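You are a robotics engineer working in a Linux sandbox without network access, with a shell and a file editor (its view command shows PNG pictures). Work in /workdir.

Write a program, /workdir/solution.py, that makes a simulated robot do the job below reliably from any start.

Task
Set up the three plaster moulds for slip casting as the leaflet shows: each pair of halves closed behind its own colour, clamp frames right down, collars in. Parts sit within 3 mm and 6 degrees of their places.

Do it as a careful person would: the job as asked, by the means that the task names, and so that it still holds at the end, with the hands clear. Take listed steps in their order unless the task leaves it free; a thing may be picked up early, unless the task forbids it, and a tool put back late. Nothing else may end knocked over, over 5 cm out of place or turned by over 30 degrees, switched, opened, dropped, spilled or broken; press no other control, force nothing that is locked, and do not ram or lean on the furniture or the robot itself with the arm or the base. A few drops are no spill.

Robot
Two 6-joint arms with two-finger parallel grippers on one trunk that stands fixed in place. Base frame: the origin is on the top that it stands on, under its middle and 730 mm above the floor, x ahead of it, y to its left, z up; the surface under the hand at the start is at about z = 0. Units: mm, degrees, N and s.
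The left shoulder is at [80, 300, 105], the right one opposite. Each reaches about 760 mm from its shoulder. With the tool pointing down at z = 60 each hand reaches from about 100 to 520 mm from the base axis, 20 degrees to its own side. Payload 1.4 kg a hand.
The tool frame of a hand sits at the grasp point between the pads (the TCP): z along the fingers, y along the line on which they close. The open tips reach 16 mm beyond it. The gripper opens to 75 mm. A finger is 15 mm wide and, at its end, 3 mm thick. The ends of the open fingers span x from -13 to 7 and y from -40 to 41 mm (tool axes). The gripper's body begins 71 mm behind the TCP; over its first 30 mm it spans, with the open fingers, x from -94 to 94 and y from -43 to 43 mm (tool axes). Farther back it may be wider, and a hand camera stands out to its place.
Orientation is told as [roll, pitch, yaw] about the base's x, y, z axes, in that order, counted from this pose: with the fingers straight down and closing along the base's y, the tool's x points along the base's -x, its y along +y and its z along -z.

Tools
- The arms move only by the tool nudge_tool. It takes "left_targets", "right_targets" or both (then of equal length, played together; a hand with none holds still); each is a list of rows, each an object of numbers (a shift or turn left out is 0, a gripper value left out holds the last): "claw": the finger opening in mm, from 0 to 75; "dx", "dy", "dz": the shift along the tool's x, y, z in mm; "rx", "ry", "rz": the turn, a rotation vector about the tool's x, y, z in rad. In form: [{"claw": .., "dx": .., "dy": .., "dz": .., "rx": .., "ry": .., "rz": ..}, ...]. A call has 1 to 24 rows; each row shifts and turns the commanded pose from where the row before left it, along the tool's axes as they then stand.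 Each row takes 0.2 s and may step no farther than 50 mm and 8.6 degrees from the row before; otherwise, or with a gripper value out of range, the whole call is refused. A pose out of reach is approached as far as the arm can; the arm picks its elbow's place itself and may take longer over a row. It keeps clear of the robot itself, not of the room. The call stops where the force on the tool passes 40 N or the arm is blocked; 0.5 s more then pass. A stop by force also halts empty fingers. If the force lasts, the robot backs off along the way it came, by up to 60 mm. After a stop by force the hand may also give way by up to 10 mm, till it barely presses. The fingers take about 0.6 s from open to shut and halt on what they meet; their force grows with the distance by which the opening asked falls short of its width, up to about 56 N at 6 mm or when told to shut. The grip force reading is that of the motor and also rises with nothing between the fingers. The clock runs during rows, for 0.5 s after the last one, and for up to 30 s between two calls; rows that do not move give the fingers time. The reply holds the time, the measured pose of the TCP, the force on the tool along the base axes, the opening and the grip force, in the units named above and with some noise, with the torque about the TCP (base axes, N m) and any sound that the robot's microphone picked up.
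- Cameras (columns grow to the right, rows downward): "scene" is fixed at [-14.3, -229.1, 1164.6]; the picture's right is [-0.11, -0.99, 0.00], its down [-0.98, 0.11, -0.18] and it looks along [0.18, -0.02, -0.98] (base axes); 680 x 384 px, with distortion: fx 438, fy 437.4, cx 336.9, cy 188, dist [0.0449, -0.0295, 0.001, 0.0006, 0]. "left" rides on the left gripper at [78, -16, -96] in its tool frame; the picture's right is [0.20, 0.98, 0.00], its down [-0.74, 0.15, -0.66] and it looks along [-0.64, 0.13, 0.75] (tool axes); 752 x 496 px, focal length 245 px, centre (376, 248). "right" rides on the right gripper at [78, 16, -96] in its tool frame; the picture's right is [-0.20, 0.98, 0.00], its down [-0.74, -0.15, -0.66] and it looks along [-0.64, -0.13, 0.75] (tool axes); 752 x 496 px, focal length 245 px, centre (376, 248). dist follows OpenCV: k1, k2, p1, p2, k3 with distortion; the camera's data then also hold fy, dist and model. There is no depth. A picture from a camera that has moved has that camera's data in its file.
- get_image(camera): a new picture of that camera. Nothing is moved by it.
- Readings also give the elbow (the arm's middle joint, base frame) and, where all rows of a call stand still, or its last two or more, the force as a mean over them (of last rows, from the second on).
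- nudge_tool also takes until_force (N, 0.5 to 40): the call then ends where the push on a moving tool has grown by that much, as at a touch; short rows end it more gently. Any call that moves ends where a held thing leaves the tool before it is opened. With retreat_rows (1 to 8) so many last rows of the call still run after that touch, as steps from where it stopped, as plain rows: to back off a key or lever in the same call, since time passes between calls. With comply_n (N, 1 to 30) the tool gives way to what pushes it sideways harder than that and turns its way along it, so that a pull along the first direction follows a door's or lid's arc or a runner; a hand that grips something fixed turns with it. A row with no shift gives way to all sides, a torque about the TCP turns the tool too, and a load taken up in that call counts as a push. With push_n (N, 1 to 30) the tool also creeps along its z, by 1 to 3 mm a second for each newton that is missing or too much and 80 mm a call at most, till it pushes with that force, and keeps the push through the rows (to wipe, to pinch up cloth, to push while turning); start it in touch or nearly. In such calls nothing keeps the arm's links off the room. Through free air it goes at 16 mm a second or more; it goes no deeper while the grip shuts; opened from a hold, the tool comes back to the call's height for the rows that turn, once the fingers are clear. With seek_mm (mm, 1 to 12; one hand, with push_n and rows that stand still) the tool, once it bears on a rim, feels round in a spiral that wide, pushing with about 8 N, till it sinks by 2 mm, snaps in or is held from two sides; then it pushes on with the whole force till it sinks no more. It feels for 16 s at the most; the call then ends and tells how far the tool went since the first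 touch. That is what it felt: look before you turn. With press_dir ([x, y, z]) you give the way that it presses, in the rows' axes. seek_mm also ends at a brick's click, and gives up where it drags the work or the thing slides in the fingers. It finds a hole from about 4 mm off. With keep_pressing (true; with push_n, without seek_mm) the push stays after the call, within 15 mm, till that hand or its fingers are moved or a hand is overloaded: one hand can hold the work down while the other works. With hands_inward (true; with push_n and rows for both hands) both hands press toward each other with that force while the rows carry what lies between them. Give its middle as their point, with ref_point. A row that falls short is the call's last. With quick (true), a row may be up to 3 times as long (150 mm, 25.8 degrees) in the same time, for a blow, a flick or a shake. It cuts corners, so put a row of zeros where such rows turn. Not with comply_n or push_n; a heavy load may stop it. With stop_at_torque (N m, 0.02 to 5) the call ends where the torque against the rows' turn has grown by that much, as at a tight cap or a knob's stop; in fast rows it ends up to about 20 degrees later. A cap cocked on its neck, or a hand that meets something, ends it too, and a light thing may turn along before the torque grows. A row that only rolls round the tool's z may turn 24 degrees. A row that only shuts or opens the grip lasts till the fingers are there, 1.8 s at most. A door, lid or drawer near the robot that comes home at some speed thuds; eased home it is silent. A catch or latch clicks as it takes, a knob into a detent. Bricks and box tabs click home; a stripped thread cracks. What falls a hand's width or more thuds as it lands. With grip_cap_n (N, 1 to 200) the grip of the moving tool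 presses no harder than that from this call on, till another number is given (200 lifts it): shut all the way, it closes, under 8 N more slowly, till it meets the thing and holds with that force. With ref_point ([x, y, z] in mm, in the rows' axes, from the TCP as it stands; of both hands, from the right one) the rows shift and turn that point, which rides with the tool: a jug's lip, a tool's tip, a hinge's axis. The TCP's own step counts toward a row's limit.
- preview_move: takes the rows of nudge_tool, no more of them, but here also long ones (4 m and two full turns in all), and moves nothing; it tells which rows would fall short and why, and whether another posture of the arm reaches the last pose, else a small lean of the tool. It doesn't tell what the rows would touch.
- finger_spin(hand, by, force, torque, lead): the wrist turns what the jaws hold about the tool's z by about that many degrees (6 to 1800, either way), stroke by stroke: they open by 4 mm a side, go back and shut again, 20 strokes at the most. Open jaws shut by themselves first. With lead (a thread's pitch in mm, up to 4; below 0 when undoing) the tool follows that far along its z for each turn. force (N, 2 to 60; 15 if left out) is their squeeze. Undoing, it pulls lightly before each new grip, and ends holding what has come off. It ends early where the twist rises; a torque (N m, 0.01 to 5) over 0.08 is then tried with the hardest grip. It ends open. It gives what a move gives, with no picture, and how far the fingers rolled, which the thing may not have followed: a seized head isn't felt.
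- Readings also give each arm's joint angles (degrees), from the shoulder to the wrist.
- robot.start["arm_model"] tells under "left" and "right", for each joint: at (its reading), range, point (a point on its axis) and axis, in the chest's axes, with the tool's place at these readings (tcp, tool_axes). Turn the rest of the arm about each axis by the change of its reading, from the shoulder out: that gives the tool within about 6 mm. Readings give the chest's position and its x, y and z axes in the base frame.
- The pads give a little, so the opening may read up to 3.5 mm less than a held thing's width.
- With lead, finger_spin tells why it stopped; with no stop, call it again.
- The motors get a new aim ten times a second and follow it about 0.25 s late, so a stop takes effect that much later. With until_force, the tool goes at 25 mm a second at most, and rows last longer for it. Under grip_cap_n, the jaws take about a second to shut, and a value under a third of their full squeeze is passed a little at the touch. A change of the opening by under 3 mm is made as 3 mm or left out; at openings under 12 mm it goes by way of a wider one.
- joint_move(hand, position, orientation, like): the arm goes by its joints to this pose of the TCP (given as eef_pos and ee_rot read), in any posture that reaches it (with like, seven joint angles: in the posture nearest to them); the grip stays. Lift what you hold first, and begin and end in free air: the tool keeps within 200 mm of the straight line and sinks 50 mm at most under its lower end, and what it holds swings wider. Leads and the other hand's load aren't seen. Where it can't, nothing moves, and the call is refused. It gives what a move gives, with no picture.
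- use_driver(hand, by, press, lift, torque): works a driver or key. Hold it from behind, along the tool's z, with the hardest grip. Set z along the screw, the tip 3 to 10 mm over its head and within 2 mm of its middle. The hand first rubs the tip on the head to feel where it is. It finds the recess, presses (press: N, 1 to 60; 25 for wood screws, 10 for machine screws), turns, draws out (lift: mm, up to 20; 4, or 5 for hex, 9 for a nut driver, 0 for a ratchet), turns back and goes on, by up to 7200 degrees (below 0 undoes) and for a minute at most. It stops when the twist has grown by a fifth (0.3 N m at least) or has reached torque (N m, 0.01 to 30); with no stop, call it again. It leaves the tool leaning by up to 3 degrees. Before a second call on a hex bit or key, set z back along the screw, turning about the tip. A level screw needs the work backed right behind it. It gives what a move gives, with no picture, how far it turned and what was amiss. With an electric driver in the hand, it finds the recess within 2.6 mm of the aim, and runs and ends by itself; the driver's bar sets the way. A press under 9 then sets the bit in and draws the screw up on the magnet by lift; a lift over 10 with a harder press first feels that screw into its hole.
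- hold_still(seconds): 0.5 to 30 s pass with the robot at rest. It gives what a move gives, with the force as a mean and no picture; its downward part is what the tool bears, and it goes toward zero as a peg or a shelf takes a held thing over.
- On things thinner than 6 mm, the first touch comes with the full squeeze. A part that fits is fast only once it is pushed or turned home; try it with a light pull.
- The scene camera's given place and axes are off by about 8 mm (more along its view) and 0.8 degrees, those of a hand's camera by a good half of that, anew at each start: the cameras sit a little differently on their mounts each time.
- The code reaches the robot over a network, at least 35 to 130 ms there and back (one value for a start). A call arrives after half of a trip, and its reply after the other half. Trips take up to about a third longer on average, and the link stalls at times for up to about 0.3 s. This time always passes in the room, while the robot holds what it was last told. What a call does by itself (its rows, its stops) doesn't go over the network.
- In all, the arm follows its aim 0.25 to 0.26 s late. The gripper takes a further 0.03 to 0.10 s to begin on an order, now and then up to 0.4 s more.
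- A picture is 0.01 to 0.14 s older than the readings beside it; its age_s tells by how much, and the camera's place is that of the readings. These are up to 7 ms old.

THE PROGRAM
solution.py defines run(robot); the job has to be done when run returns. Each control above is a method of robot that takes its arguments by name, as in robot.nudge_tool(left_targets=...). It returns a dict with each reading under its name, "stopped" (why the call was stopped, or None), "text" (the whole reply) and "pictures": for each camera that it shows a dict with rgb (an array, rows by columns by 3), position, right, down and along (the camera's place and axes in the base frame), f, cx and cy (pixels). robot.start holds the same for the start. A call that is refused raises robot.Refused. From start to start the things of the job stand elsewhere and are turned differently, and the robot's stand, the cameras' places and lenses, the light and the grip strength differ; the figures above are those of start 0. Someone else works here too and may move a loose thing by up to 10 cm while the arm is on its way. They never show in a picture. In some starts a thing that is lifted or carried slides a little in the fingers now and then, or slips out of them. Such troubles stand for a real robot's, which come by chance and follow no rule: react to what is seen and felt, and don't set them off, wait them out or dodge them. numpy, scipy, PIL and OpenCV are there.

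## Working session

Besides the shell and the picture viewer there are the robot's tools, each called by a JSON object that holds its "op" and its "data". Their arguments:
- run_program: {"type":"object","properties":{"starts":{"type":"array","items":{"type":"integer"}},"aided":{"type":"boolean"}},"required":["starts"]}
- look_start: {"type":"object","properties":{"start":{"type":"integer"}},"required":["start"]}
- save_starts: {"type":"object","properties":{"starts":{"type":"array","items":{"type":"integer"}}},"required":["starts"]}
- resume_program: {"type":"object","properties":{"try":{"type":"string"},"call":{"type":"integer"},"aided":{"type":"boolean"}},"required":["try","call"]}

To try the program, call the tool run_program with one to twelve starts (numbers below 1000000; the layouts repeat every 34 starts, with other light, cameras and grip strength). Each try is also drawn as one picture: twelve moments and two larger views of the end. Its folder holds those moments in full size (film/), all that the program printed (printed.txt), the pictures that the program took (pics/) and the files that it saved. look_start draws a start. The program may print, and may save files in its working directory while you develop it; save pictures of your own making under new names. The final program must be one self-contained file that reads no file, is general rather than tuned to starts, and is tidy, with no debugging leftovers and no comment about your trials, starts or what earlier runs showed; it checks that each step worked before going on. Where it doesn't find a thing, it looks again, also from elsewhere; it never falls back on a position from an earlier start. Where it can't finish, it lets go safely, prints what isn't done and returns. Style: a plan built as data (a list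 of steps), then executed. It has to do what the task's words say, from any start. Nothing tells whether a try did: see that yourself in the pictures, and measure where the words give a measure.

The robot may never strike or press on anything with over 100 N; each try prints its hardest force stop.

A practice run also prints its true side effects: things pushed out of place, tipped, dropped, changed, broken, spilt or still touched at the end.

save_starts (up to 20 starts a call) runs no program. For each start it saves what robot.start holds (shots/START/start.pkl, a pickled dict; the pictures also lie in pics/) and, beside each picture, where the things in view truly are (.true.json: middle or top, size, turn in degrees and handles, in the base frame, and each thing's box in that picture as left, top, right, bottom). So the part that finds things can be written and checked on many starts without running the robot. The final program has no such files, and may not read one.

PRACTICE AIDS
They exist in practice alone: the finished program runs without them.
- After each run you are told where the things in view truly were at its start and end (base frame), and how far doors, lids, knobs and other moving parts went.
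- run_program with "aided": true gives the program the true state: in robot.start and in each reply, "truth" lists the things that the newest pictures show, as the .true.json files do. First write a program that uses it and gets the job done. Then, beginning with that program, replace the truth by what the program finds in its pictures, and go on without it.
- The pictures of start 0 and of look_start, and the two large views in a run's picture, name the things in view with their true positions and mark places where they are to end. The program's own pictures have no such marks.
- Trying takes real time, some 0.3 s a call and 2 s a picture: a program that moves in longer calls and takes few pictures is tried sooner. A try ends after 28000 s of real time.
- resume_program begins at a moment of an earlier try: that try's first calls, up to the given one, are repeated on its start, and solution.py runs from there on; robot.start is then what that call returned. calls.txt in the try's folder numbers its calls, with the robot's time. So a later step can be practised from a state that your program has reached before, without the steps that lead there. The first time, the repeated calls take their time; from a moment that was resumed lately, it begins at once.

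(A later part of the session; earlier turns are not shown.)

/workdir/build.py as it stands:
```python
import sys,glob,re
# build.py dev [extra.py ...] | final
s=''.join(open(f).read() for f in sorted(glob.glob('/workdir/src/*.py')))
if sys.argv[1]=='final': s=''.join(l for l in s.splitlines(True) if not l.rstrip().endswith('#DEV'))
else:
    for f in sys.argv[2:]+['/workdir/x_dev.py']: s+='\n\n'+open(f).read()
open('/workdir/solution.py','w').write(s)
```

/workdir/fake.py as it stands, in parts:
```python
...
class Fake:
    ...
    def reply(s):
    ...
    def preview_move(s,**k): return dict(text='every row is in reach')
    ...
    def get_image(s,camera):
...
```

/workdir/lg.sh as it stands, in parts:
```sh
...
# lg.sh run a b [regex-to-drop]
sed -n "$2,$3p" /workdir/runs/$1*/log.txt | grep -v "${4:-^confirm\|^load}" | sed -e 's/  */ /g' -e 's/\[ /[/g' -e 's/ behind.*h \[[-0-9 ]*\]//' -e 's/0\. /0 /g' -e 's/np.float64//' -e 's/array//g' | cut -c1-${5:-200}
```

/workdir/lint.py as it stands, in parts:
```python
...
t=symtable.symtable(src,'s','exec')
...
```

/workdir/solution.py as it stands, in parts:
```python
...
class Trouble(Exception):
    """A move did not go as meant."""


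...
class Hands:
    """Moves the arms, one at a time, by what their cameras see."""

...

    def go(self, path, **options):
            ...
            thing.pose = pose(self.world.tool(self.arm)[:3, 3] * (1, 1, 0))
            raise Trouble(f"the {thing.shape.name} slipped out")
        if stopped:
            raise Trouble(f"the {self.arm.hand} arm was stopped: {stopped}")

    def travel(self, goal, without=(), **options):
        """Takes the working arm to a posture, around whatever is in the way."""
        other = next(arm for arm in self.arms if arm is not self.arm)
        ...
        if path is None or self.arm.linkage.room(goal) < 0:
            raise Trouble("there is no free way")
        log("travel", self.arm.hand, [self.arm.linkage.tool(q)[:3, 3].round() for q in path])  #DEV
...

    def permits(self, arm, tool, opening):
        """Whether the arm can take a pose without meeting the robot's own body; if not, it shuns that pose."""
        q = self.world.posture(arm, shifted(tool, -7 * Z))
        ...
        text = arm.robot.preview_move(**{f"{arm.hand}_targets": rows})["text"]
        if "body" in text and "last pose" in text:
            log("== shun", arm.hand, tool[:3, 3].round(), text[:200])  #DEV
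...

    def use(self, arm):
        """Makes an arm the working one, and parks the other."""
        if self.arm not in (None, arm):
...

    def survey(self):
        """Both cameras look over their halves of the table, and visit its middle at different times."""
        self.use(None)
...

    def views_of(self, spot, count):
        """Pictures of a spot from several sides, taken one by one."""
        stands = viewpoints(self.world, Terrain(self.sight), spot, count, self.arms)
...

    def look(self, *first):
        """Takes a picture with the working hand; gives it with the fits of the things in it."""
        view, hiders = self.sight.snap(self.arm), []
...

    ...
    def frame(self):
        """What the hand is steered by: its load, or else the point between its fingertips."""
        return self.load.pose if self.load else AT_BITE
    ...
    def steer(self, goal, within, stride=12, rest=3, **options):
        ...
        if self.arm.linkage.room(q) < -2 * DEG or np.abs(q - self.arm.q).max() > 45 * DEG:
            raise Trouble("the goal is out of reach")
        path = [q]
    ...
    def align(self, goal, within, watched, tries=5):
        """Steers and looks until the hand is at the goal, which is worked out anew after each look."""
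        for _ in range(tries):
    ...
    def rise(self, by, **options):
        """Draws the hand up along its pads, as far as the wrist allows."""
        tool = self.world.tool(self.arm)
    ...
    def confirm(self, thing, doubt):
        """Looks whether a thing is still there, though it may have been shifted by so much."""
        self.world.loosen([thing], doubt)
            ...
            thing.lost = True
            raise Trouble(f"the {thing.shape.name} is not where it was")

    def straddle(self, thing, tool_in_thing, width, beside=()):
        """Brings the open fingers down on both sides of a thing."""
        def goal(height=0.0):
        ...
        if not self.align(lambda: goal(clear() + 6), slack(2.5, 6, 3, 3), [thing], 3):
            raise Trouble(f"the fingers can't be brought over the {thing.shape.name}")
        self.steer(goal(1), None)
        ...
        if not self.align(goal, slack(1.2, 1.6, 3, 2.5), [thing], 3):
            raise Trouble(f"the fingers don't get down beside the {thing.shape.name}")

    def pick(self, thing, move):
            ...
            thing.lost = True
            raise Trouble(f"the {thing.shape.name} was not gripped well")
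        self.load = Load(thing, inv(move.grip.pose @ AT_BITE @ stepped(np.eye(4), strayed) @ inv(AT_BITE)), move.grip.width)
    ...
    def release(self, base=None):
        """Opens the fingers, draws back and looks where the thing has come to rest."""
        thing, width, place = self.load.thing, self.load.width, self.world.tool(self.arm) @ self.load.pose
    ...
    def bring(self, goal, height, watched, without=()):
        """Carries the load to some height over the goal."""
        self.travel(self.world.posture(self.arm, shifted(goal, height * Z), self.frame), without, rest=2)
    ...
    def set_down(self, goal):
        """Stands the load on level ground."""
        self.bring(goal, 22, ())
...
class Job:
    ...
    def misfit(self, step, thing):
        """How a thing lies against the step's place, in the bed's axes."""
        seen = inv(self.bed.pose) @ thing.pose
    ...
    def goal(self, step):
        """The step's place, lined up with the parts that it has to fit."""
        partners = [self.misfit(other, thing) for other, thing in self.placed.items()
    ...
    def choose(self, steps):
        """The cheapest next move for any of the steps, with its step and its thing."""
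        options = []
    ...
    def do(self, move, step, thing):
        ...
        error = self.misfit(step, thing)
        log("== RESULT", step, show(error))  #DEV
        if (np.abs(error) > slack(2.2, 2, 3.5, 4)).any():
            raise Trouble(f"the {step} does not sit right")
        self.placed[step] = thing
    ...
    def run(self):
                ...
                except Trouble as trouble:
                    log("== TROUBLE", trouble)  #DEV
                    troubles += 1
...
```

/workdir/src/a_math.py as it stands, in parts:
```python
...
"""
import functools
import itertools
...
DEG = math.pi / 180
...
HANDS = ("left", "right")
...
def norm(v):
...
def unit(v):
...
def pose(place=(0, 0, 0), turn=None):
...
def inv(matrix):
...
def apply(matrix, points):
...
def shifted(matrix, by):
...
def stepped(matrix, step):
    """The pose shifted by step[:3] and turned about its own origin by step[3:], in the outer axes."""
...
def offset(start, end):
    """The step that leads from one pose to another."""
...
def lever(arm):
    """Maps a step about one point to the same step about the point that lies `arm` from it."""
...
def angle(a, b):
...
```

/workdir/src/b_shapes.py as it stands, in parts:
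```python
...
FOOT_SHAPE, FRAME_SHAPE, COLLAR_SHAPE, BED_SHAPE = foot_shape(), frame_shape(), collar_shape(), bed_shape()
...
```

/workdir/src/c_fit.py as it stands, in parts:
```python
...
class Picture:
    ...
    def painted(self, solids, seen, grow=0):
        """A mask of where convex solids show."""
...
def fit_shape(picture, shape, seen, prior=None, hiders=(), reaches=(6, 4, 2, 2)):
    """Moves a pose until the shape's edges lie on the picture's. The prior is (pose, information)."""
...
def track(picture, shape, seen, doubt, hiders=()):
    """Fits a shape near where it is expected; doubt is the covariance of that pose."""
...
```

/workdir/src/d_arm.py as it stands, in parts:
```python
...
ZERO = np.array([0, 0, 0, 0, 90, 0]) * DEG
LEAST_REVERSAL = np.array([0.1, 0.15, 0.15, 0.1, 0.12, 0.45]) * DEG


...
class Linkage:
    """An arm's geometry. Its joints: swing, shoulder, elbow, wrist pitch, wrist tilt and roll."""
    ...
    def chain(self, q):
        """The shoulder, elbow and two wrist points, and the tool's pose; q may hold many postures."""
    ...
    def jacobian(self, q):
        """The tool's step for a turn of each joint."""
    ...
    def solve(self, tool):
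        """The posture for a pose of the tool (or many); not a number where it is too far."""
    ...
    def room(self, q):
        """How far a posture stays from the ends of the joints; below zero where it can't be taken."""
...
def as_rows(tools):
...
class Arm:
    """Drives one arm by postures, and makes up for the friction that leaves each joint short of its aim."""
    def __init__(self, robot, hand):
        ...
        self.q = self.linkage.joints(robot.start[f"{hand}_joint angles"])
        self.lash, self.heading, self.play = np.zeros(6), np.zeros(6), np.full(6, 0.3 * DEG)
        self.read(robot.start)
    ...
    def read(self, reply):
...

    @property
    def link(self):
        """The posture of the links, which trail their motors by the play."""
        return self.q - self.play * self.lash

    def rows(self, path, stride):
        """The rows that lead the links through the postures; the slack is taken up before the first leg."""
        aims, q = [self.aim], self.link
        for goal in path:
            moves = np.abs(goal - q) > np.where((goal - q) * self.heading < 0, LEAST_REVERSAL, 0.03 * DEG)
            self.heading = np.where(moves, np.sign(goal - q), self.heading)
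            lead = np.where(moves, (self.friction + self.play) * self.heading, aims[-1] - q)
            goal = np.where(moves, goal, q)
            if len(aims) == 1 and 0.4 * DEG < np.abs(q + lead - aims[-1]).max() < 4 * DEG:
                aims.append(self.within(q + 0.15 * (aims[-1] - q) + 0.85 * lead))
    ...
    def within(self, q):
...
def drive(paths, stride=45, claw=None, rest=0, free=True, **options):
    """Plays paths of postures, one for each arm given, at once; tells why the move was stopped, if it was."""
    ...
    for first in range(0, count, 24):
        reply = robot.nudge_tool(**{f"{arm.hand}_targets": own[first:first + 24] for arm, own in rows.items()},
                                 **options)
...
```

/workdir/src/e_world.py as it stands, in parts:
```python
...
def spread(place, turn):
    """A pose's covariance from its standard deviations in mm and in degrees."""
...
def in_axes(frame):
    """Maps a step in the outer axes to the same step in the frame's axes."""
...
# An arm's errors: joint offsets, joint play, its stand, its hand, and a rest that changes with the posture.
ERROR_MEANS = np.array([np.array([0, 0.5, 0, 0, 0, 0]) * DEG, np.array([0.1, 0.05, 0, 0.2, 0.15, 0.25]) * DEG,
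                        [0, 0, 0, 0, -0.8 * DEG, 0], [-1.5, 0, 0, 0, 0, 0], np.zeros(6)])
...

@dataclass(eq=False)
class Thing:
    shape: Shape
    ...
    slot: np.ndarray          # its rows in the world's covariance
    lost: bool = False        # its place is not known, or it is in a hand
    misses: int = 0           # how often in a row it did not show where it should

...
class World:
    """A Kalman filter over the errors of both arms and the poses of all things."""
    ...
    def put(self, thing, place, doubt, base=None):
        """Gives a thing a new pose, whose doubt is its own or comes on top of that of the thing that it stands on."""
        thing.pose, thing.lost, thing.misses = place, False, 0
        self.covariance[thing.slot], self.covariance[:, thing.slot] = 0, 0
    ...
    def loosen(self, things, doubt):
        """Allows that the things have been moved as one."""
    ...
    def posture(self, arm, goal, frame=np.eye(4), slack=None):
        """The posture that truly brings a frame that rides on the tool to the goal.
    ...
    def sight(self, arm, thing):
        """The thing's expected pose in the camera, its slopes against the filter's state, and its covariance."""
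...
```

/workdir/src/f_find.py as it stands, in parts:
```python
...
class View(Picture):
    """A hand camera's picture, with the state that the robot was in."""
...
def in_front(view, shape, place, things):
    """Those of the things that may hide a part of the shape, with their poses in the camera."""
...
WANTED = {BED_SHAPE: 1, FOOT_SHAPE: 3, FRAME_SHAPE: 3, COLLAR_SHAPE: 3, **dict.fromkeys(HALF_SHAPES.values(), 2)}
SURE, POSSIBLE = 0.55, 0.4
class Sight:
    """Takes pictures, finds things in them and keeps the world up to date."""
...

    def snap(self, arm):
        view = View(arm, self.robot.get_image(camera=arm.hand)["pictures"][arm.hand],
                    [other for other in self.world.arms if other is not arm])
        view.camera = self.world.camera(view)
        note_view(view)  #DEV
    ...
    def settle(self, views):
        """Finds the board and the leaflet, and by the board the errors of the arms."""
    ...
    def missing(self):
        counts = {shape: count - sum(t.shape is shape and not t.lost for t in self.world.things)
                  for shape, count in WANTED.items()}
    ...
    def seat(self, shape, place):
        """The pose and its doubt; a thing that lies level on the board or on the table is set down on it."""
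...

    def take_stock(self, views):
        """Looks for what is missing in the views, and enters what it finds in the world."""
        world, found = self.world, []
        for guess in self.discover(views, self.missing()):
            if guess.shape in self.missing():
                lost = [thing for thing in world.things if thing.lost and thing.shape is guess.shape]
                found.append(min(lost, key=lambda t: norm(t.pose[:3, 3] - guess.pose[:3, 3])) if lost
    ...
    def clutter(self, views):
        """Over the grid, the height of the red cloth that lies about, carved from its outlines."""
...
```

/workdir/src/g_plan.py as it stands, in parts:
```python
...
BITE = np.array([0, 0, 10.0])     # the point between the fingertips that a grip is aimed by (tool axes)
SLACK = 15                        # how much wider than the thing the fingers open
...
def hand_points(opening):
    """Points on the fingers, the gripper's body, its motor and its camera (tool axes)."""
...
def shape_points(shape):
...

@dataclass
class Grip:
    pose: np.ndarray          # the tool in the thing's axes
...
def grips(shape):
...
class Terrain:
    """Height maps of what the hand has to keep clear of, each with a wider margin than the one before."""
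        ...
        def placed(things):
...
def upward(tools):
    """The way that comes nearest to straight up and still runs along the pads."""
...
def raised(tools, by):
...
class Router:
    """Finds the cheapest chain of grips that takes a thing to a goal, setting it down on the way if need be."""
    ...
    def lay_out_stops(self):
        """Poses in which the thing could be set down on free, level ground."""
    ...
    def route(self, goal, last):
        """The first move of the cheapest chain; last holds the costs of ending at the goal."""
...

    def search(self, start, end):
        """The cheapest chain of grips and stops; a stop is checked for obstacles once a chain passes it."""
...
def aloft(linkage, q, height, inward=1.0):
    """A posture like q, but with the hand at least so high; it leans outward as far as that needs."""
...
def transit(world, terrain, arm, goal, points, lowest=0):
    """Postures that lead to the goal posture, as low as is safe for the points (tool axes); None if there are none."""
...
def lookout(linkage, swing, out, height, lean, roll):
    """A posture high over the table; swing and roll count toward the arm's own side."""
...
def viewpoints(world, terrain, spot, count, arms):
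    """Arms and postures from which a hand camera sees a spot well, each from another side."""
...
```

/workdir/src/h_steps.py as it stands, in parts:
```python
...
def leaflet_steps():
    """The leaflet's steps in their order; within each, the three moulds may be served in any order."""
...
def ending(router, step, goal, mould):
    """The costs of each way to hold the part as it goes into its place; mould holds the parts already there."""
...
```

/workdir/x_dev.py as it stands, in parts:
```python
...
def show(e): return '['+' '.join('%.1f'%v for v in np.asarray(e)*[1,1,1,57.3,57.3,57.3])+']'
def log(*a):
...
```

```bash
cd /workdir && mkdir -p old/v1 && cp src/*.py old/v1/ && sed -i -e 's/\.lost\b/.absent/g' src/f_find.py src/g_plan.py x_dev.py && python - <<'E'
import re
def sub(f,a,b,n=1):
    s=open(f).read();assert s.count(a)>=1,(f,a);open(f,'w').write(s.replace(a,b) if n==0 else s.replace(a,b,n))
sub('src/e_world.py','''    lost: bool = False        # its place is not known, or it is in a hand
''','''    absent: bool = False      # it is not at that pose any more
    lost: bool = False        # and it has to be looked for
''')
sub('src/e_world.py','''    @property
    def centre(self):
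        return apply(self.pose, self.shape.centre)
''','''    @property
    def centre(self):
        return apply(self.pose, self.shape.centre)

    def lose(self):
        self.absent = self.lost = True
''')
sub('src/e_world.py','thing.pose, thing.lost, thing.misses = place, False, 0','thing.pose, thing.absent, thing.lost, thing.misses = place, False, False, 0')
sub('src/f_find.py','sum(t.shape is shape and not t.absent for t in self.world.things)','sum(t.shape is shape and not t.lost for t in self.world.things)')
sub('src/f_find.py','if thing.absent and thing.shape is guess.shape]','if thing.lost and thing.shape is guess.shape]')
sub('src/d_arm.py','''        """The rows that lead the links through the postures; the slack is taken up before the first leg."""
        aims, q = [self.aim], self.link
''','''        """The rows that lead the links through the postures; the slack is taken up before the first leg.

        Without any postures, the rows ease off, so that the arm presses on nothing.
        """
        aims, q = [self.aim], self.link
        if not path:
            aims, self.heading = list(np.linspace(self.aim, self.within(self.q), 3)), np.zeros(6)
''')
sub('src/d_arm.py','self.lash, self.heading, self.play = np.zeros(6), np.zeros(6), np.full(6, 0.3 * DEG)','self.lash, self.heading, self.play = np.zeros(6), np.zeros(6), np.full(6, 0.1 * DEG)')
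sub('src/d_arm.py','''            lead = np.where(moves, (self.friction + self.play) * self.heading, aims[-1] - q)
''','''            lead = np.where(moves, (self.friction + self.play - SHYNESS * turning) * self.heading, aims[-1] - q)
''')
sub('src/d_arm.py','''            moves = np.abs(goal - q) > np.where((goal - q) * self.heading < 0, LEAST_REVERSAL, 0.03 * DEG)
''','''            turning = (goal - q) * self.heading < 0
            moves = np.abs(goal - q) > np.where(turning, LEAST_REVERSAL, 0.03 * DEG)
''')
sub('src/d_arm.py','''LEAST_REVERSAL = np.array([0.1, 0.15, 0.15, 0.1, 0.12, 0.45]) * DEG
''','''LEAST_REVERSAL = np.array([0.1, 0.15, 0.15, 0.1, 0.12, 0.3]) * DEG
SHYNESS = np.array([0, 0, 0, 0.08, 0.12, 0.08]) * DEG     # a wrist joint that turns back had better fall short
''')
sub('src/e_world.py','np.array([0.1, 0.05, 0, 0.2, 0.15, 0.25]) * DEG,','np.array([0.1, 0.05, 0, 0.1, 0.12, 0.15]) * DEG,')
sub('src/g_plan.py','''    def search(self, start, end):''','''    def refuge(self, move):
        """The nearest good place to set the thing down from the grip of a move; None if there is none."""
        self.lay_out_stops()
        i, g = self.world.arms.index(move.arm), self.grips.index(move.grip)
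        estimates, best = self.table[:, i * len(self.grips) + g] + 3 * self.detours, (np.inf, None)
        for stop in np.argsort(estimates)[:40]:
            if estimates[stop] >= best[0]:
                break
            costs = self.costs(self.stops[stop], self.terrain)[i, :, g] + 3 * self.detours[stop]
            if costs.min() < best[0]:
                best = costs.min(), self.stops[stop] @ self.twins[costs.argmin()]
        return best[1]

    def search(self, start, end):''')
sub('src/g_plan.py','''@dataclass
class Grip:''','''@dataclass(eq=False)
class Grip:''')
sub('src/f_find.py','''    def snap(self, arm):
        view = View(arm, self.robot.get_image(camera=arm.hand)["pictures"][arm.hand],
                    [other for other in self.world.arms if other is not arm])
''','''    def snap(self, arm):
        view = View(arm, self.robot.get_image(camera=arm.hand)["pictures"][arm.hand],
                    [other for other in self.world.arms if other is not arm])
''')
E
cat > src/i_hands.py <<'E'


# ---------------------------------------------------------------- picking and placing

class Trouble(Exception):
    """A move did not go as meant."""


SURVEY = [(0, 300, 205, 14, 0), (0, 170, 200, 14, 0), (45, 170, 200, 14, 0), (90, 170, 200, 14, 0),
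          (45, 280, 205, 14, 0), (45, 260, 205, 14, 110), (-10, 280, 205, 14, 70), (-40, 280, 205, 14, 0),
          (-45, 170, 200, 14, 0), (-90, 170, 200, 14, 0), (-45, 230, 205, 14, -110)]
PARKED = (40, 170, 200, 14, 0)
SQUEEZE = 30
AT_BITE = pose(BITE)


def slack(across, height, tilt, yaw):
    return np.array([across, across, height, tilt * DEG, tilt * DEG, yaw * DEG])


class Load:
    """A thing in the fingers. It may swing between the pads and now and then slides, but stays flat against them."""
    DISTRUST = 6                      # picture after picture has the same faults

    def __init__(self, thing, move, held):
        self.thing, self.move, self.pose, self.width = thing, move, held, move.grip.width
        self.doubt = self.play(1)

    def about_bite(self, doubt):
        arm = lever(self.pose[:3, 3] - BITE)
        return arm @ doubt @ arm.T

    def play(self, scale):
        return self.about_bite(spread((scale, 0.4, scale), (0.5, 1.5 * scale, 0.5)))

    def follow(self, view, things):
        """Mends its pose in the tool's axes by a picture."""
        shape, axes, seen = self.thing.shape, in_axes(view.mount), inv(view.mount) @ self.pose
        near, own = in_front(view, shape, view.camera @ seen, things), axes @ self.doubt @ axes.T
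        fit = fit_shape(view, shape, seen, (seen, self.DISTRUST * np.linalg.inv(own)), near, (3, 2, 2))
        if fit.support < 0.72:
            slid = max((track(view, shape, seen, axes @ self.play(scale) @ axes.T, near) for scale in (1.5, 4)),
                       key=lambda f: f.support)
            if 0.8 * slid.support > fit.support:
                fit, own = slid, axes @ self.play(1.5) @ axes.T
                log("== SLID", show(offset(self.pose, view.mount @ fit.seen)))  #DEV
        log("load", round(fit.support, 2), show(offset(self.pose, view.mount @ fit.seen)))  #DEV
        if fit.support > 0.45:
            self.pose = view.mount @ fit.seen
            self.doubt = axes.T @ np.linalg.inv(np.linalg.inv(own) + fit.info / self.DISTRUST) @ axes
        self.doubt = self.doubt + self.about_bite(spread((0.07, 0.04, 0.07), (0.07, 0.7, 0.07)))


class Hands:
    """Moves the arms, one at a time, by what their cameras see."""

    def __init__(self, robot):
        self.arms = [Arm(robot, hand) for hand in HANDS]
        self.world = World(self.arms)
        self.sight = Sight(robot, self.world)
        self.arm = self.load = self.aimed = None

    def go(self, path, **options):
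        stopped = drive({self.arm: path}, **options)
        if self.load and self.arm.opening < self.load.width - 9:
            thing, self.load, self.aimed = self.load.thing, None, None
            thing.pose = pose(self.world.tool(self.arm)[:3, 3] * (1, 1, 0))
            thing.lose()
            raise Trouble(f"the {thing.shape.name} slipped out")
        if stopped:
            raise Trouble(f"the {self.arm.hand} arm was stopped: {stopped}")

    def travel(self, goal, without=(), **options):
        """Takes the working arm to a posture, around whatever is in the way."""
        other = next(arm for arm in self.arms if arm is not self.arm)
        points = hand_points(round(self.arm.opening / 5) * 5)
        if self.load:
            points = np.vstack([points, apply(self.load.pose, shape_points(self.load.thing.shape))])
        path = transit(self.world, Terrain(self.sight, without, other), self.arm, goal, points, 0 if self.load else 120)
        if path is None or self.arm.linkage.room(goal) < 0:
            raise Trouble("there is no free way")
        log("travel", self.arm.hand, [self.arm.linkage.tool(q)[:3, 3].round() for q in path])  #DEV
        self.go([q for q in path for _ in range(2)], stride=32 if self.load else 45, **options)

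    def permits(self, arm, tool, opening):
        """Whether the arm can take a pose without meeting the robot's own body; if not, it shuns that pose."""
        q = self.world.posture(arm, shifted(tool, -7 * Z))
        knots = [arm.aim, *(aloft(arm.linkage, end, 200, 0) for end in (arm.aim, q)), aloft(arm.linkage, q, 120), q]
        rows = as_rows(arm.linkage.tool(np.vstack([np.linspace(a, b, 6) for a, b in zip(knots, knots[1:])])))
        rows[0]["claw"] = min(75, opening)
        text = arm.robot.preview_move(**{f"{arm.hand}_targets": rows})["text"]
        if "body" in text: log("preview", text[:400])  #DEV
        if "body" in text and "last pose" in text:
            log("== shun", arm.hand, tool[:3, 3].round())  #DEV
            arm.shunned.append((tool, np.inf))
            return False
        return True

    def use(self, arm):
        """Makes an arm the working one, and parks the other."""
        if self.arm not in (None, arm):
            self.travel(lookout(self.arm.linkage, *PARKED), claw=75)
        self.arm = arm

    def survey(self):
        """Both cameras look over their halves of the table, and visit its middle at different times."""
        views = []
        for stands in zip(SURVEY, SURVEY[:1] + SURVEY[:0:-1]):
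            paths = {arm: [lookout(arm.linkage, *stand)] for arm, stand in zip(self.arms, stands)}
            if not views:
                for arm, path in paths.items():
                    path.insert(0, np.r_[arm.q[0], path[0][1:5], arm.q[5]])
            drive(paths, claw=75, rest=2)
            views += [self.sight.snap(arm) for arm in self.arms]
        drive({arm: [lookout(arm.linkage, *PARKED)] for arm in self.arms})
        return views

    def views_of(self, spot, count):
        """Pictures of a spot from several sides, taken one by one."""
        stands = viewpoints(self.world, Terrain(self.sight), spot, count, [self.arm] if self.load else self.arms)
        for arm, q in sorted(stands, key=lambda stand: stand[0] is not self.arm):
            self.use(arm)
            self.travel(q, claw=None if self.load else 75, rest=2)
            yield self.look()[0]

    def look(self, *first):
        """Takes a picture with the working hand; gives it with the fits of the things in it."""
        view, hiders = self.sight.snap(self.arm), []
        if self.load:
            self.load.follow(view, self.world.things)
            hiders = [(self.load.thing.shape, inv(view.mount) @ self.load.pose)]
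        fits = self.sight.follow(view, first, hiders)
        for shape, seen in hiders:
            view.free &= ~view.painted(shape.corners, seen, 3)
        return view, fits

    @property
    def frame(self):
        """What the hand is steered by: its load, or else the point between its fingertips."""
        return self.load.pose if self.load else AT_BITE

    def error(self, goal):
        return offset(self.world.tool(self.arm) @ self.frame, goal)

    def steer(self, goal, within, drag=0.0, stride=12, rest=3, **options):
        """A short, straight move to the goal. With a drag, the wrist aims that far past it, to overcome friction."""
        tool = self.world.tool(self.arm)
        q, start = self.world.posture(self.arm, goal, self.frame, within), tool @ self.frame
        if self.arm.linkage.room(q) < -2 * DEG or np.abs(q - self.arm.q).max() > 45 * DEG:
            raise Trouble("the goal is out of reach")
        slopes = lever(start[:3, 3] - tool[:3, 3]) @ self.arm.linkage.jacobian(q)
        q[3:] += np.linalg.solve(slopes[[0, 1, 5], 3:], drag * unit((goal - start)[:3, 3] * (1, 1, 0)))
        path = [q]
        if norm(goal[:3, 3] - start[:3, 3]) > 30:
            path.insert(0, self.world.posture(self.arm, stepped(start, offset(start, goal) / 2), self.frame))
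        log("steer", show(offset(start, goal)), ((q - self.arm.link) / DEG).round(2), drag or "")  #DEV
        self.go(path, stride=stride, rest=rest, **options)

    def align(self, goal, within, watched, tries=4):
        """Steers and looks until the hand is at the goal, which is worked out anew after each look."""
        for _ in range(tries):
            if (np.abs(self.error(goal())) < within).all():
                break
            self.steer(goal(), within)
            self.look(*watched)
        log("aligned", show(self.error(goal())))  #DEV
        return (np.abs(self.error(goal())) < 2.5 * within).all()

    def rise(self, by, **options):
        """Draws the hand up along its pads, as far as the wrist allows."""
        tool = self.world.tool(self.arm)
        path = [self.world.posture(self.arm, raised(tool, height)) for height in np.linspace(0, by, 5)[1:]]
        path = [q for q in path if self.arm.linkage.room(q) > DEG and np.abs(q - self.arm.q).max() < 45 * DEG]
        if len(path) < 4:
            path.append(aloft(self.arm.linkage, path[-1] if path else self.arm.link, tool[2, 3] + by))
        self.go(path, stride=15, **options)

    def back_off(self):
        """Draws the hand up from wherever a move went wrong, and shuns the pose that it was making for."""
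        if self.aimed is not None:
            self.arm.shunned.append((self.aimed, 2.5))
            self.aimed = None
        with contextlib.suppress(Trouble):
            if self.arm and self.world.tool(self.arm)[2, 3] < 150:
                if not self.load:
                    self.let_go(self.arm.opening - SLACK if self.arm.opening > 45 else 75)
                self.rise(45)

    def confirm(self, thing, doubt, riders=()):
        """Looks whether a thing is still there, though it may have been shifted by so much."""
        self.world.loosen([thing, *riders], doubt)
        view, fits = self.look(thing, *riders)
        if thing in fits:
            near = in_front(view, thing.shape, thing.pose, set(self.world.things) - {thing})
            likeness = 1 if thing.shape is BED_SHAPE else view.likeness(thing.shape, fits[thing], near)
            log("confirm", fits[thing].support, likeness)  #DEV
            if fits[thing].support < 0.45 or likeness < 0.1:
                thing.lose()
                self.aimed = None
                raise Trouble(f"the {thing.shape.name} is not where it was")

    def straddle(self, thing, tool_in_thing, width, beside=()):
        """Brings the open fingers down on both sides of a thing."""
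        def goal(height=0.0):
            return raised(thing.pose @ tool_in_thing, height) @ AT_BITE

        def clear():
            up = upward(goal())
            return max((apply(t.pose, t.shape.outline) @ up).max() for t in (thing, *beside)) - goal()[:3, 3] @ up + 10

        high, self.aimed = goal(clear() + 45), thing.pose @ tool_in_thing
        q = self.world.posture(self.arm, high, AT_BITE)
        if self.arm.linkage.room(q) < 3 * DEG or norm(offset(self.world.tool(self.arm, q) @ AT_BITE, high)) > 1:
            q = aloft(self.arm.linkage, self.world.posture(self.arm, goal(), AT_BITE), high[2, 3] + 8)
        self.travel(q, claw=min(75, width + SLACK), rest=2)
        self.confirm(thing, spread((4, 4, 0.2), (0.2, 0.2, 4)))
        self.steer(goal(clear() + 6), None, stride=20)
        self.confirm(thing, spread((1.5, 1.5, 0.2), (0.2, 0.2, 1.5)))
        if not self.align(lambda: goal(clear() + 6), slack(2.5, 6, 3, 3), [thing], 3):
            raise Trouble(f"the fingers can't be brought over the {thing.shape.name}")
        self.steer(goal(1), None)
        self.confirm(thing, spread((1, 1, 0.2), (0.2, 0.2, 1)))
        if not self.align(goal, slack(1.4, 1.6, 3, 2.5), [thing], 3):
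            raise Trouble(f"the fingers don't get down beside the {thing.shape.name}")

    def pick(self, thing, move):
        self.use(move.arm)
        self.straddle(thing, move.pick, move.grip.width)
        meant = move.twin @ move.grip.pose @ AT_BITE
        strayed = in_axes(meant) @ offset(meant, inv(thing.pose) @ self.world.tool(self.arm) @ AT_BITE)
        self.go([self.arm.link], claw=0, rest=4, free=False, grip_cap_n=SQUEEZE)
        log("closed", self.arm.opening, show(strayed))  #DEV
        if not -6 < self.arm.opening - move.grip.width < 2.5:
            self.let_go(move.grip.width)
            thing.lose()
            raise Trouble(f"the {thing.shape.name} was not gripped well")
        held = move.grip.pose @ AT_BITE @ stepped(np.eye(4), strayed * (1, 0, 1, 0, 1, 0)) @ inv(AT_BITE)
        self.load, thing.absent = Load(thing, move, inv(held)), True
        self.rise(28, rest=2)
        self.look()

    def let_go(self, width):
        self.load = None
        self.go([], free=False)
        self.go([self.arm.link], claw=min(75, width + SLACK), rest=3, free=False)

    def release(self, base=None):
        """Opens the fingers, draws back and looks where the thing has come to rest."""
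        thing, tool = self.load.thing, self.world.tool(self.arm)
        self.world.put(thing, tool @ self.load.pose, spread((1.5, 1.5, 2), 2.5), base)
        self.let_go(self.load.width)
        self.rise(apply(thing.pose, thing.shape.outline)[:, 2].max() - apply(tool, BITE)[2] + 25, rest=2)
        self.aimed = None
        self.confirm(thing, spread(0.1, 0.1))

    def bring(self, goal, height):
        """Carries the load to some height over the goal."""
        self.aimed = goal @ inv(self.frame)
        self.travel(self.world.posture(self.arm, shifted(goal, height * Z), self.frame), rest=2)

    def press(self, goal, watched, drag=0.0):
        """Aims the load at a goal that it may not get to; the arm's own give makes the push."""
        self.steer(goal, slack(0.5, 1, 2.5, 1), drag, stride=5, free=False)
        self.look(*watched)

    def set_down(self, goal):
        """Stands the load on level ground."""
        self.bring(goal, 22)
        self.look()
        self.align(lambda: shifted(goal, 7 * Z), slack(5, 3, 2, 6), (), 2)
        goal = shifted(goal, -self.error(goal)[:3] * (1, 1, 0))
        for push in (2.5, 5):
            self.press(shifted(goal, -push * Z), ())
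            if -self.error(goal)[2] < 1.2:
                break
        thing = self.load.thing
        self.release()
        self.world.put(thing, *self.sight.seat(thing.shape, thing.pose))

    def sink(self, goal, depth, watched):
        """Lowers the load step by step. On the rim it is dragged toward its goal; further down it is pushed harder."""
        stuck = 0
        for _ in range(12):
            height = -self.error(goal())[2]
            log("sinking", stuck, show(self.error(goal())))  #DEV
            if height < 0.8 + 0.4 * stuck:
                return True
            if stuck > 3:
                break
            on_rim = height > depth - 2
            aim = min(height, depth) - 2.5 if on_rim else max(height - 8, -2.5) - 3 * stuck
            self.press(goal() @ pose(aim * Z), watched, 2.5 * stuck if height > depth - 4 else 0)
            stuck = stuck + 1 if -self.error(goal())[2] > min(height, depth - 0.7) - 1 else 0
        return False

    def insert(self, goal, depth, watched):
        """Lowers the load into or over what takes it; where it lands on the rim, tries again a little to the side."""
        for aside in (0 * X, 0 * X, X, -X, Y, -Y):
            def meant():
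                return goal() @ pose(0.8 * aside)
            self.align(lambda: meant() @ pose((depth + 4) * Z), slack(0.5, 2.2, 2, 0.8), watched)
            if self.sink(meant, depth, watched):
                return
        raise Trouble(f"the {self.load.thing.shape.name} does not go in")

    def slide_in(self, goal, way, watched):
        """Brings the load down a little short of its goal and slides it home along its own x."""
        def short(by, height):
            return goal() @ pose((-by, 0, height))

        for _ in range(3):
            self.align(lambda: short(way, 4), slack(1, 2, 1.5, 1), watched)
            self.press(short(4, 1.5), watched)
            for drag in (1, 2.5, 5, 8):
                self.press(short(0, -1), watched, drag)
                log("sliding", show(in_axes(goal()) @ self.error(goal())))  #DEV
                if (np.abs(self.error(goal())) < slack(0.5 + drag / 8, 1.2, 2.5, 2)).all():
                    return
        raise Trouble(f"the {self.load.thing.shape.name} does not slide home")
E
cat > src/j_job.py <<'E'


# ---------------------------------------------------------------- the job

SEARCHED = [np.array([x, y, 20.0]) for x in (60, 230, 400) for y in range(-500, 501, 200)]


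class Job:
    PATIENCE = 7                      # troubles in a row before it gives up

    def __init__(self, robot, stages):
        self.hands, self.stages = Hands(robot), stages
        self.world, self.sight = self.hands.world, self.hands.sight
        self.placed, self.chance = {}, np.random.default_rng(0)

    @property
    def bed(self):
        return next(thing for thing in self.world.things if thing.shape is BED_SHAPE)

    def mould(self, colour):
        return [thing for step, thing in self.placed.items() if step.colour == colour]

    def misfit(self, step, thing):
        """How a thing lies against the step's place, in the bed's axes."""
        seen = inv(self.bed.pose) @ thing.pose
        errors = np.array([offset(step.place, seen @ twin) for twin in thing.shape.twins])
        return errors[np.abs(errors[:, 5]).argmin()] * (1, 1, 1, 1, 1, thing.shape is not COLLAR_SHAPE)

    def goal(self, step):
        """The step's place, lined up with the parts that it has to fit."""
        partners = [self.misfit(other, thing) for other, thing in self.placed.items()
                    if other.colour == step.colour and other.stage in step.fits]
        return self.bed.pose @ stepped(step.place, np.mean(partners or [np.zeros(6)], 0) * (1, 1, 0, 0, 0, 1))

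    def take_stock(self):
        views = self.hands.survey()
        self.sight.settle(views)
        self.sight.take_stock(views)
        self.sight.cloth = self.sight.clutter(views)
        log_scene(self)  #DEV

    def search(self, shape, near=None):
        """Looks for a thing of that shape: first around a place where it was, then all over the table."""
        spots = [(spot + self.chance.uniform(-50, 50, 3) * (1, 1, 0), 2) for spot in SEARCHED]
        if near is not None:
            spots = [(np.r_[near[:2], 20], 5), *sorted(spots, key=lambda spot: norm(spot[0] - near))]
        views, wanted = [], self.sight.missing()[shape]
        for spot, count in spots:
            for view in self.hands.views_of(spot, count):
                views.append(view)
                if len(views) > 1:
                    self.sight.take_stock(views[-12:], len(views) > 3)
                if self.sight.missing().get(shape, 0) < wanted:
                    log_scene(self)  #DEV
                    return
        raise Trouble(f"a {shape.name} is nowhere to be seen")

    def find_lost(self, shapes):
        """Looks again for what has left its place, and for things of these shapes that have not been seen yet."""
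        for thing in self.world.things:
            if thing.misses > 2 and thing.shape in WANTED and thing not in self.placed.values() and not thing.absent:
                thing.lose()
        for thing in list(self.world.things):
            if thing.lost:
                log("== LOST", thing.shape.name, thing.centre.round())  #DEV
                riders = {rider: inv(thing.pose) @ rider.pose for rider in self.placed.values() if thing is self.bed}
                for rider in riders:
                    rider.absent = True
                self.search(thing.shape, thing.centre)
                for rider, place in riders.items():
                    self.world.put(rider, thing.pose @ place, spread((1.5, 1.5, 0.2), (0.2, 0.2, 2)), thing)
        for shape in (BED_SHAPE, *shapes):
            if shape in self.sight.missing():
                self.search(shape)

    def choose(self, steps):
        """The cheapest next move for any of the steps, with its step and its thing."""
        options = []
        for thing in self.world.things:
            if not thing.absent and thing not in self.placed.values() and any(thing.shape is s.shape for s in steps):
                router = Router(self.sight, thing)
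                for step in steps:
                    if step.shape is thing.shape:
                        goal = self.bed.pose @ step.place
                        move = router.route(goal, ending(router, step, goal, self.mould(step.colour)))
                        options += [(move, step, thing)] * (move is not None)
        if not options:
            raise Trouble(f"there is no way to do the {steps[0]}")
        move, step, thing = min(options, key=lambda option: option[0].cost)
        ends = thing.pose @ move.pick, move.goal @ move.grip.pose
        if all(self.hands.permits(move.arm, tool, move.grip.width + SLACK) for tool in ends):
            return move, step, thing
        return self.choose(steps)

    def do(self, move, step, thing):
        hands, bed, riders = self.hands, self.bed, list(self.placed.values())
        log("== DO", step, move.arm.hand, move.final, round(move.cost, 1), thing.centre.round(), round(angle(move.grip.pose[:3, 2], -Z) / DEG))  #DEV
        side = inv(bed.pose @ step.place) @ move.goal
        hands.pick(thing, move)
        if not move.final:
            return hands.set_down(move.goal)

        def goal():
            return self.goal(step) @ side

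        watched = [bed, *self.mould(step.colour)]
        hands.bring(goal() @ pose(-step.slide * X), max(step.depth + 16, 22))
        hands.confirm(bed, spread((2, 2, 0.1), (0.05, 0.05, 0.7)), riders)
        if step.slide:
            hands.slide_in(goal, step.slide, watched)
        else:
            hands.insert(goal, step.depth, watched)
        self.world.loosen([bed, *riders], spread((0.7, 0.7, 0.05), (0.02, 0.02, 0.3)))
        for rider in watched[2:]:
            self.world.loosen([rider], spread((1, 1, 0.05), (0.05, 0.05, 1)))
        hands.release(bed)
        error = self.misfit(step, thing)
        log("== RESULT", step, show(error), [show(self.misfit(s, t)) for s, t in self.placed.items() if t in watched[2:]])  #DEV
        if (np.abs(error) > slack(2.6, 2, 3.5, 4)).any():
            raise Trouble(f"the {step} does not sit right")
        self.placed[step] = thing
        seated = bed.pose @ stepped(step.place, error * (1, 1, 0, 0, 0, 1))
        self.world.put(thing, seated, spread((0.8, 0.8, 0.3), (0.3, 0.3, 1.2)), bed)

    def put_away(self):
        """Sets the load down on free ground."""
        load = self.hands.load
        load.thing.pose = self.world.tool(self.hands.arm) @ load.pose
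        place = Router(self.sight, load.thing).refuge(load.move)
        log("== PUT AWAY", place is not None and place[:3, 3].round())  #DEV
        if place is None:
            raise Trouble(f"there is no room for the {load.thing.shape.name}")
        self.hands.set_down(place)

    def work(self, stage):
        """Does the steps of a stage; tells whether they are all done."""
        troubles = 0
        while (steps := [step for step in stage if step not in self.placed]) and troubles < self.PATIENCE:
            try:
                self.find_lost({step.shape for step in steps})
                if self.hands.load:
                    self.put_away()
                else:
                    self.do(*self.choose(steps))
                    troubles *= not any(step in self.placed for step in steps)
            except Trouble as trouble:
                log("== TROUBLE", trouble)  #DEV
                troubles += 1
                self.hands.back_off()
        return not steps

    def run(self):
        self.take_stock()
        for stage in self.stages:
            if not self.work(stage):
                break
        with contextlib.suppress(Trouble):
            if self.hands.load:
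                self.put_away()
            self.hands.use(None)
        undone = [str(step) for stage in self.stages for step in stage if step not in self.placed]
        print(f"Not done: {', '.join(undone)}." if undone else "All three moulds are set up.")


def run(robot):
    Job(robot, leaflet_steps()).run()
E
python - <<'E'
def sub(f,a,b):
    s=open(f).read();assert s.count(a)>=1,(f,a);open(f,'w').write(s.replace(a,b,1))
sub('/workdir/src/a_math.py','import functools','import contextlib\nimport functools')
sub('/workdir/src/f_find.py','''    def take_stock(self, views):
        """Looks for what is missing in the views, and enters what it finds in the world."""''','''    def take_stock(self, views, lenient=True):
        """Looks for what is missing in the views, and enters what it finds in the world."""''')
sub('/workdir/src/f_find.py','''            if guess.shape in self.missing():''','''            if guess.shape in self.missing() and (lenient or guess.score > SURE):''')
E
python build.py dev && python lint.py; cat fake.py | head -40
```

```text
unused local drum turns
unused local square outward
unused local gripper_solids opening
unused local gripper_solids side
unused local visible_edges turn
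unused local track pixels
unused local track across
unused local drive stride
unused local drive first
unused local robot_solids ball
unused local identify near
unused local identify reach
unused local identify ground
unused local grips width
unused local grips heights
unused local overhang shape
unused local __init__ without
unused local aloft inward
unused local aloft out
unused local transit lowest
unused local leaflet_steps base
unused local leaflet_steps halves
unused local mould colour
unused local misfit step
unused local misfit seen
unused top: ['half_shape', 'run']
unused methods: []
long lines: [904, 1138, 1242, 1475, 1564, 1590, 2146, 2149, 2151, 2152, 2156, 2157, 2159, 2167]
# crude offline robot for code-path tests: fake.py start [slip_prob] [move_prob]
import sys
exec(open('/workdir/common.py').read())
COL={'white':(225,222,212),'orange':(225,120,35),'dark':(48,52,58),'wood':(205,175,115),'brown':(140,108,88),'red':(200,45,45),'green':(45,160,70),'blue':(50,90,200)}
class Refused(Exception): pass
class Fake:
    Refused=Refused
    def __init__(s,st,slip=0,move=0):
        r=f'/workdir/runs/009_start{st}';s.start=survey_run(r)[0].start;s.rng=np.random.default_rng(1);s.slip,s.move=slip,move
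        sc=pickle.load(open(f'/workdir/scenes/{st}.pkl','rb'))
        names={x.name:x for x in [*WANTED,BOARD_SHAPE,LEAFLET_SHAPE]}
        s.things=[[names[n],T.copy()] for n,T in sc['things']]
        s.L={h:Linkage(s.start['arm_model'][h],np.array(s.start['chest position'])) for h in HANDS}
        s.q={h:s.L[h].joints(s.start[f'{h}_joint angles']) for h in HANDS};s.cmd={h:s.L[h].tool(s.q[h]) for h in HANDS}
        s.mount={h:Arm(s,h).mount for h in HANDS};s.open={h:75. for h in HANDS};s.held={};s.clock=0
        s.nom={h:inv(s.cmd[h])@Picture(s.start['pictures'][h]).camera for h in HANDS}
        s.w=World([Arm(s,h) for h in HANDS])
    def true(s,h):
        a=s.w.arms[HANDS.index(h)];return s.w.tool(a,s.q[h])
    def reply(s):
        r=dict(stopped=None,text='',clock=s.clock)
        for h in HANDS:
            T=s.L[h].tool(s.q[h]);a=np.zeros(7);a[JOINTS]=(s.q[h]*s.L[h].signs+ZERO)/DEG
            r.update({f'{h}_grip_width':s.open[h],f'{h}_contact_force':[0,0,0],f'{h}_finger_force':0,f'{h}_eef_pos':T[:3,3],f'{h}_joint angles':a,f'{h}_ee_rot':Rotation.from_matrix(T[:3,:3]@TOOL_DOWN).as_euler('xyz',degrees=True)})
        return r
    def nudge_tool(s,**k):
        for h in HANDS:
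            rows=k.get(f'{h}_targets',[]);assert len(rows)<=24
            for row in rows:
                v=np.array([row.get(n,0) for n in('dx','dy','dz','rx','ry','rz')]);assert norm(v[:3])<=50 and norm(v[3:])<=8.6*DEG,v
                s.cmd[h]=s.cmd[h]@pose(v[:3],rot(v[3:]));q=s.L[h].solve(s.cmd[h]);assert s.L[h].room(q)>0,q/DEG
                b=np.array([.33,1.05,.85,.58,.63,.58])*DEG;s.q[h]=np.clip(s.q[h],q-b,q+b)
                T=s.true(h)
                if h in s.held:
                    t,G=s.held[h];t[1]=T@G
                    if s.rng.random()<s.slip: s.drop(h,True);s.open[h]=0;print('FAKE slip')
                if 'claw' in row:
                    if row['claw']<5:
                        s.open[h]=0.;t=min(s.things,key=lambda t:norm(apply(t[1],t[0].centre)-T[:3,3]) if t[0].radius<100 else 1e9)
                        if norm(apply(t[1],t[0].centre)-T[:3,3])<45:
```

```bash
cd /workdir && export OMP_NUM_THREADS=1 OPENBLAS_NUM_THREADS=1 && python - <<'E'
def sub(f,a,b):
    s=open(f).read();assert s.count(a)>=1,(f,a);open(f,'w').write(s.replace(a,b,1))
sub('src/i_hands.py','''                if not self.load:
                    self.let_go(self.arm.opening - SLACK if self.arm.opening > 45 else 75)
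''','')
E
python build.py dev; (timeout 200 python fake.py 110 > /tmp/o1.txt 2>&1 &) ; timeout 200 python fake.py 102 0.004 0.2 > /tmp/o2.txt 2>&1; grep "==" /tmp/f110/log.txt | cut -c1-130 | tail -12; grep -A12 CRASH /tmp/f1{10,02}/log.txt;  grep "==" /tmp/f102/log.txt | cut -c1-130 | tail -22
```

```text
== SCENE missing ['collar']
== DO foot of the blue mould left True 0.00 [  5. 140.  12.] 0
== RESULT foot of the blue mould [0.3 0.7 0.0 -0.0 0.1 -0.0] []
== DO foot of the green mould right True 0.00 [ 216. -138.   20.] 0
== RESULT foot of the green mould [-0.5 -0.8 -0.8 -0.4 0.5 -0.1] []
== DO foot of the red mould left True 4.30 [137. 434.  17.] 10
== RESULT foot of the red mould [-0.7 -0.4 0.2 -0.1 -0.0 0.1] []
== DO left half of the green mould left True 0.00 [321. 342.  38.] 0
== SCENE missing ['collar']
== DO foot of the green mould right True 0.30 [ 172. -662.   14.] 10
== TROUBLE the foot slipped out
== LOST foot [   3. -138.   12.]
== TROUBLE there is no free way
== LOST foot [   3. -138.   12.]
== TROUBLE there is no free way
== LOST foot [   3. -138.   12.]
== TROUBLE there is no free way
== LOST foot [   3. -138.   12.]
== TROUBLE there is no free way
== LOST foot [   3. -138.   12.]
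== TROUBLE there is no free way
== LOST foot [   3. -138.   12.]
== TROUBLE there is no free way
== END cpu 83.16
```

```bash
cd /workdir && grep -A14 -B4 "slipped" /tmp/f102/log.txt | sed -e 's/  */ /g' -e 's/ behind.*//' | cut -c1-150
```

```text
load 0.65 [0.3 0.1 0.0 0.0 -0.5 0.0]
look 25 frame:99 green:78
travel right [array([ 179., -663., 200.]), array([ 11., -138., 200.]), array([ 11., -138., 62.])]
 drive r 54 t59.8 F [0 0 0] w0.0
== TROUBLE the foot slipped out
 drive r 5 t61.3 F [0 0 0] w0.0
== LOST foot [ 3. -138. 12.]
travel right [array([ 12., -139., 120.]), array([ 60., -130., 160.]), array([ 60., -130., 160.])]
 drive r 17 t65.2 F [0 0 0] w75.0
look 26 bed:66 board:84 foot:87 red:87 green:89
travel right [array([ 60., -130., 160.]), array([ 46., -110., 168.]), array([ 46., -110., 168.])]
 drive r 16 t68.9 F [0 0 0] w75.0
look 27 bed:43 foot:86 blue:70 foot:95
travel right [array([ 47., -110., 168.]), array([ 190., -409., 200.]), array([ 190., -409., 200.])]
 drive r 30 t75.9 F [0 0 0] w75.0
travel left [array([190., 409., 200.]), array([ 96., -127., 168.]), array([ 96., -127., 168.])]
 drive l 30 t82.9 F [0 0 0] w75.0
look 28 bed:57 board:99
== TROUBLE there is no free way
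```

```bash
cd /workdir && export OMP_NUM_THREADS=1 OPENBLAS_NUM_THREADS=1 && grep -B2 "slipped" runs/015_start102/log.txt | cut -c1-420; cat > /tmp/t.py <<'E'
exec(open('/workdir/common.py').read())
d=pickle.load(open('/tmp/f102/log.pkl','rb'));st=d['start']
L={h:Linkage(st['arm_model'][h],np.array(st['chest position'])) for h in HANDS}
for h in HANDS:
    q=[v['q'] for v in d['drives'] if v['hand']==h][-1];print(h,q/DEG,L[h].room(q)/DEG,L[h].chain(q)[0].round())
print(L['left'].limits/DEG)
E
python /tmp/t.py
```

```text
closed 55.40 [-0.1 0.0 -0.0 -0.0 0.2 0.0]
  drive l 7 t233.0 F [1 0 0] w7.5 behind [ 0.2 -0.5 -0.9  0.7  0.6  0.3] h [0 0 0 0 0 0] stopped in row 7 (left hand): the held thing left the tool; the commanded pose is now the measured one
== TROUBLE the foot slipped out
left [ 40.07 -22.18 104.04  84.1   -0.1    0.02] 3.895325548860039 [[ 75. 313. 105.]
 [ -1. 249. 350.]
 [178. 399. 444.]
 [192. 411. 372.]]
right [-40.04 -22.09 103.95  84.09  -0.08  -0.05] 3.9091221162470347 [[  75. -313.  105.]
 [  -1. -249.  350.]
 [ 179. -400.  444.]
 [ 192. -411.  372.]]
[[-173.  -88.    2.  -88.  -88. -118.]
 [ 148.  118.  175.   88.   88.  118.]]
```

```bash
cd /workdir && export OMP_NUM_THREADS=1 OPENBLAS_NUM_THREADS=1 && python - <<'E'
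def sub(f,a,b):
    s=open(f).read();assert s.count(a)>=1,(f,a);open(f,'w').write(s.replace(a,b,1))
sub('src/i_hands.py','''    """A move did not go as meant."""
''','''    """A move did not go as meant."""


class NoWay(Trouble):
    """A move was not begun, since something is in the way."""
''')
sub('src/i_hands.py','raise Trouble("there is no free way")','raise NoWay("there is no free way")')
sub('src/i_hands.py','''            self.use(arm)
            self.travel(q, claw=None if self.load else 75, rest=2)
            yield self.look()[0]
''','''            with contextlib.suppress(NoWay):
                self.use(arm)
                self.travel(q, claw=None if self.load else 75, rest=2)
                yield self.look()[0]
''')
sub('fake.py',"s.open[h]=0;print('FAKE slip')","s.open[h]=0;print('FAKE slip');return dict(s.reply(),stopped='left')")
E
python build.py dev
```

```text
(no output)
```

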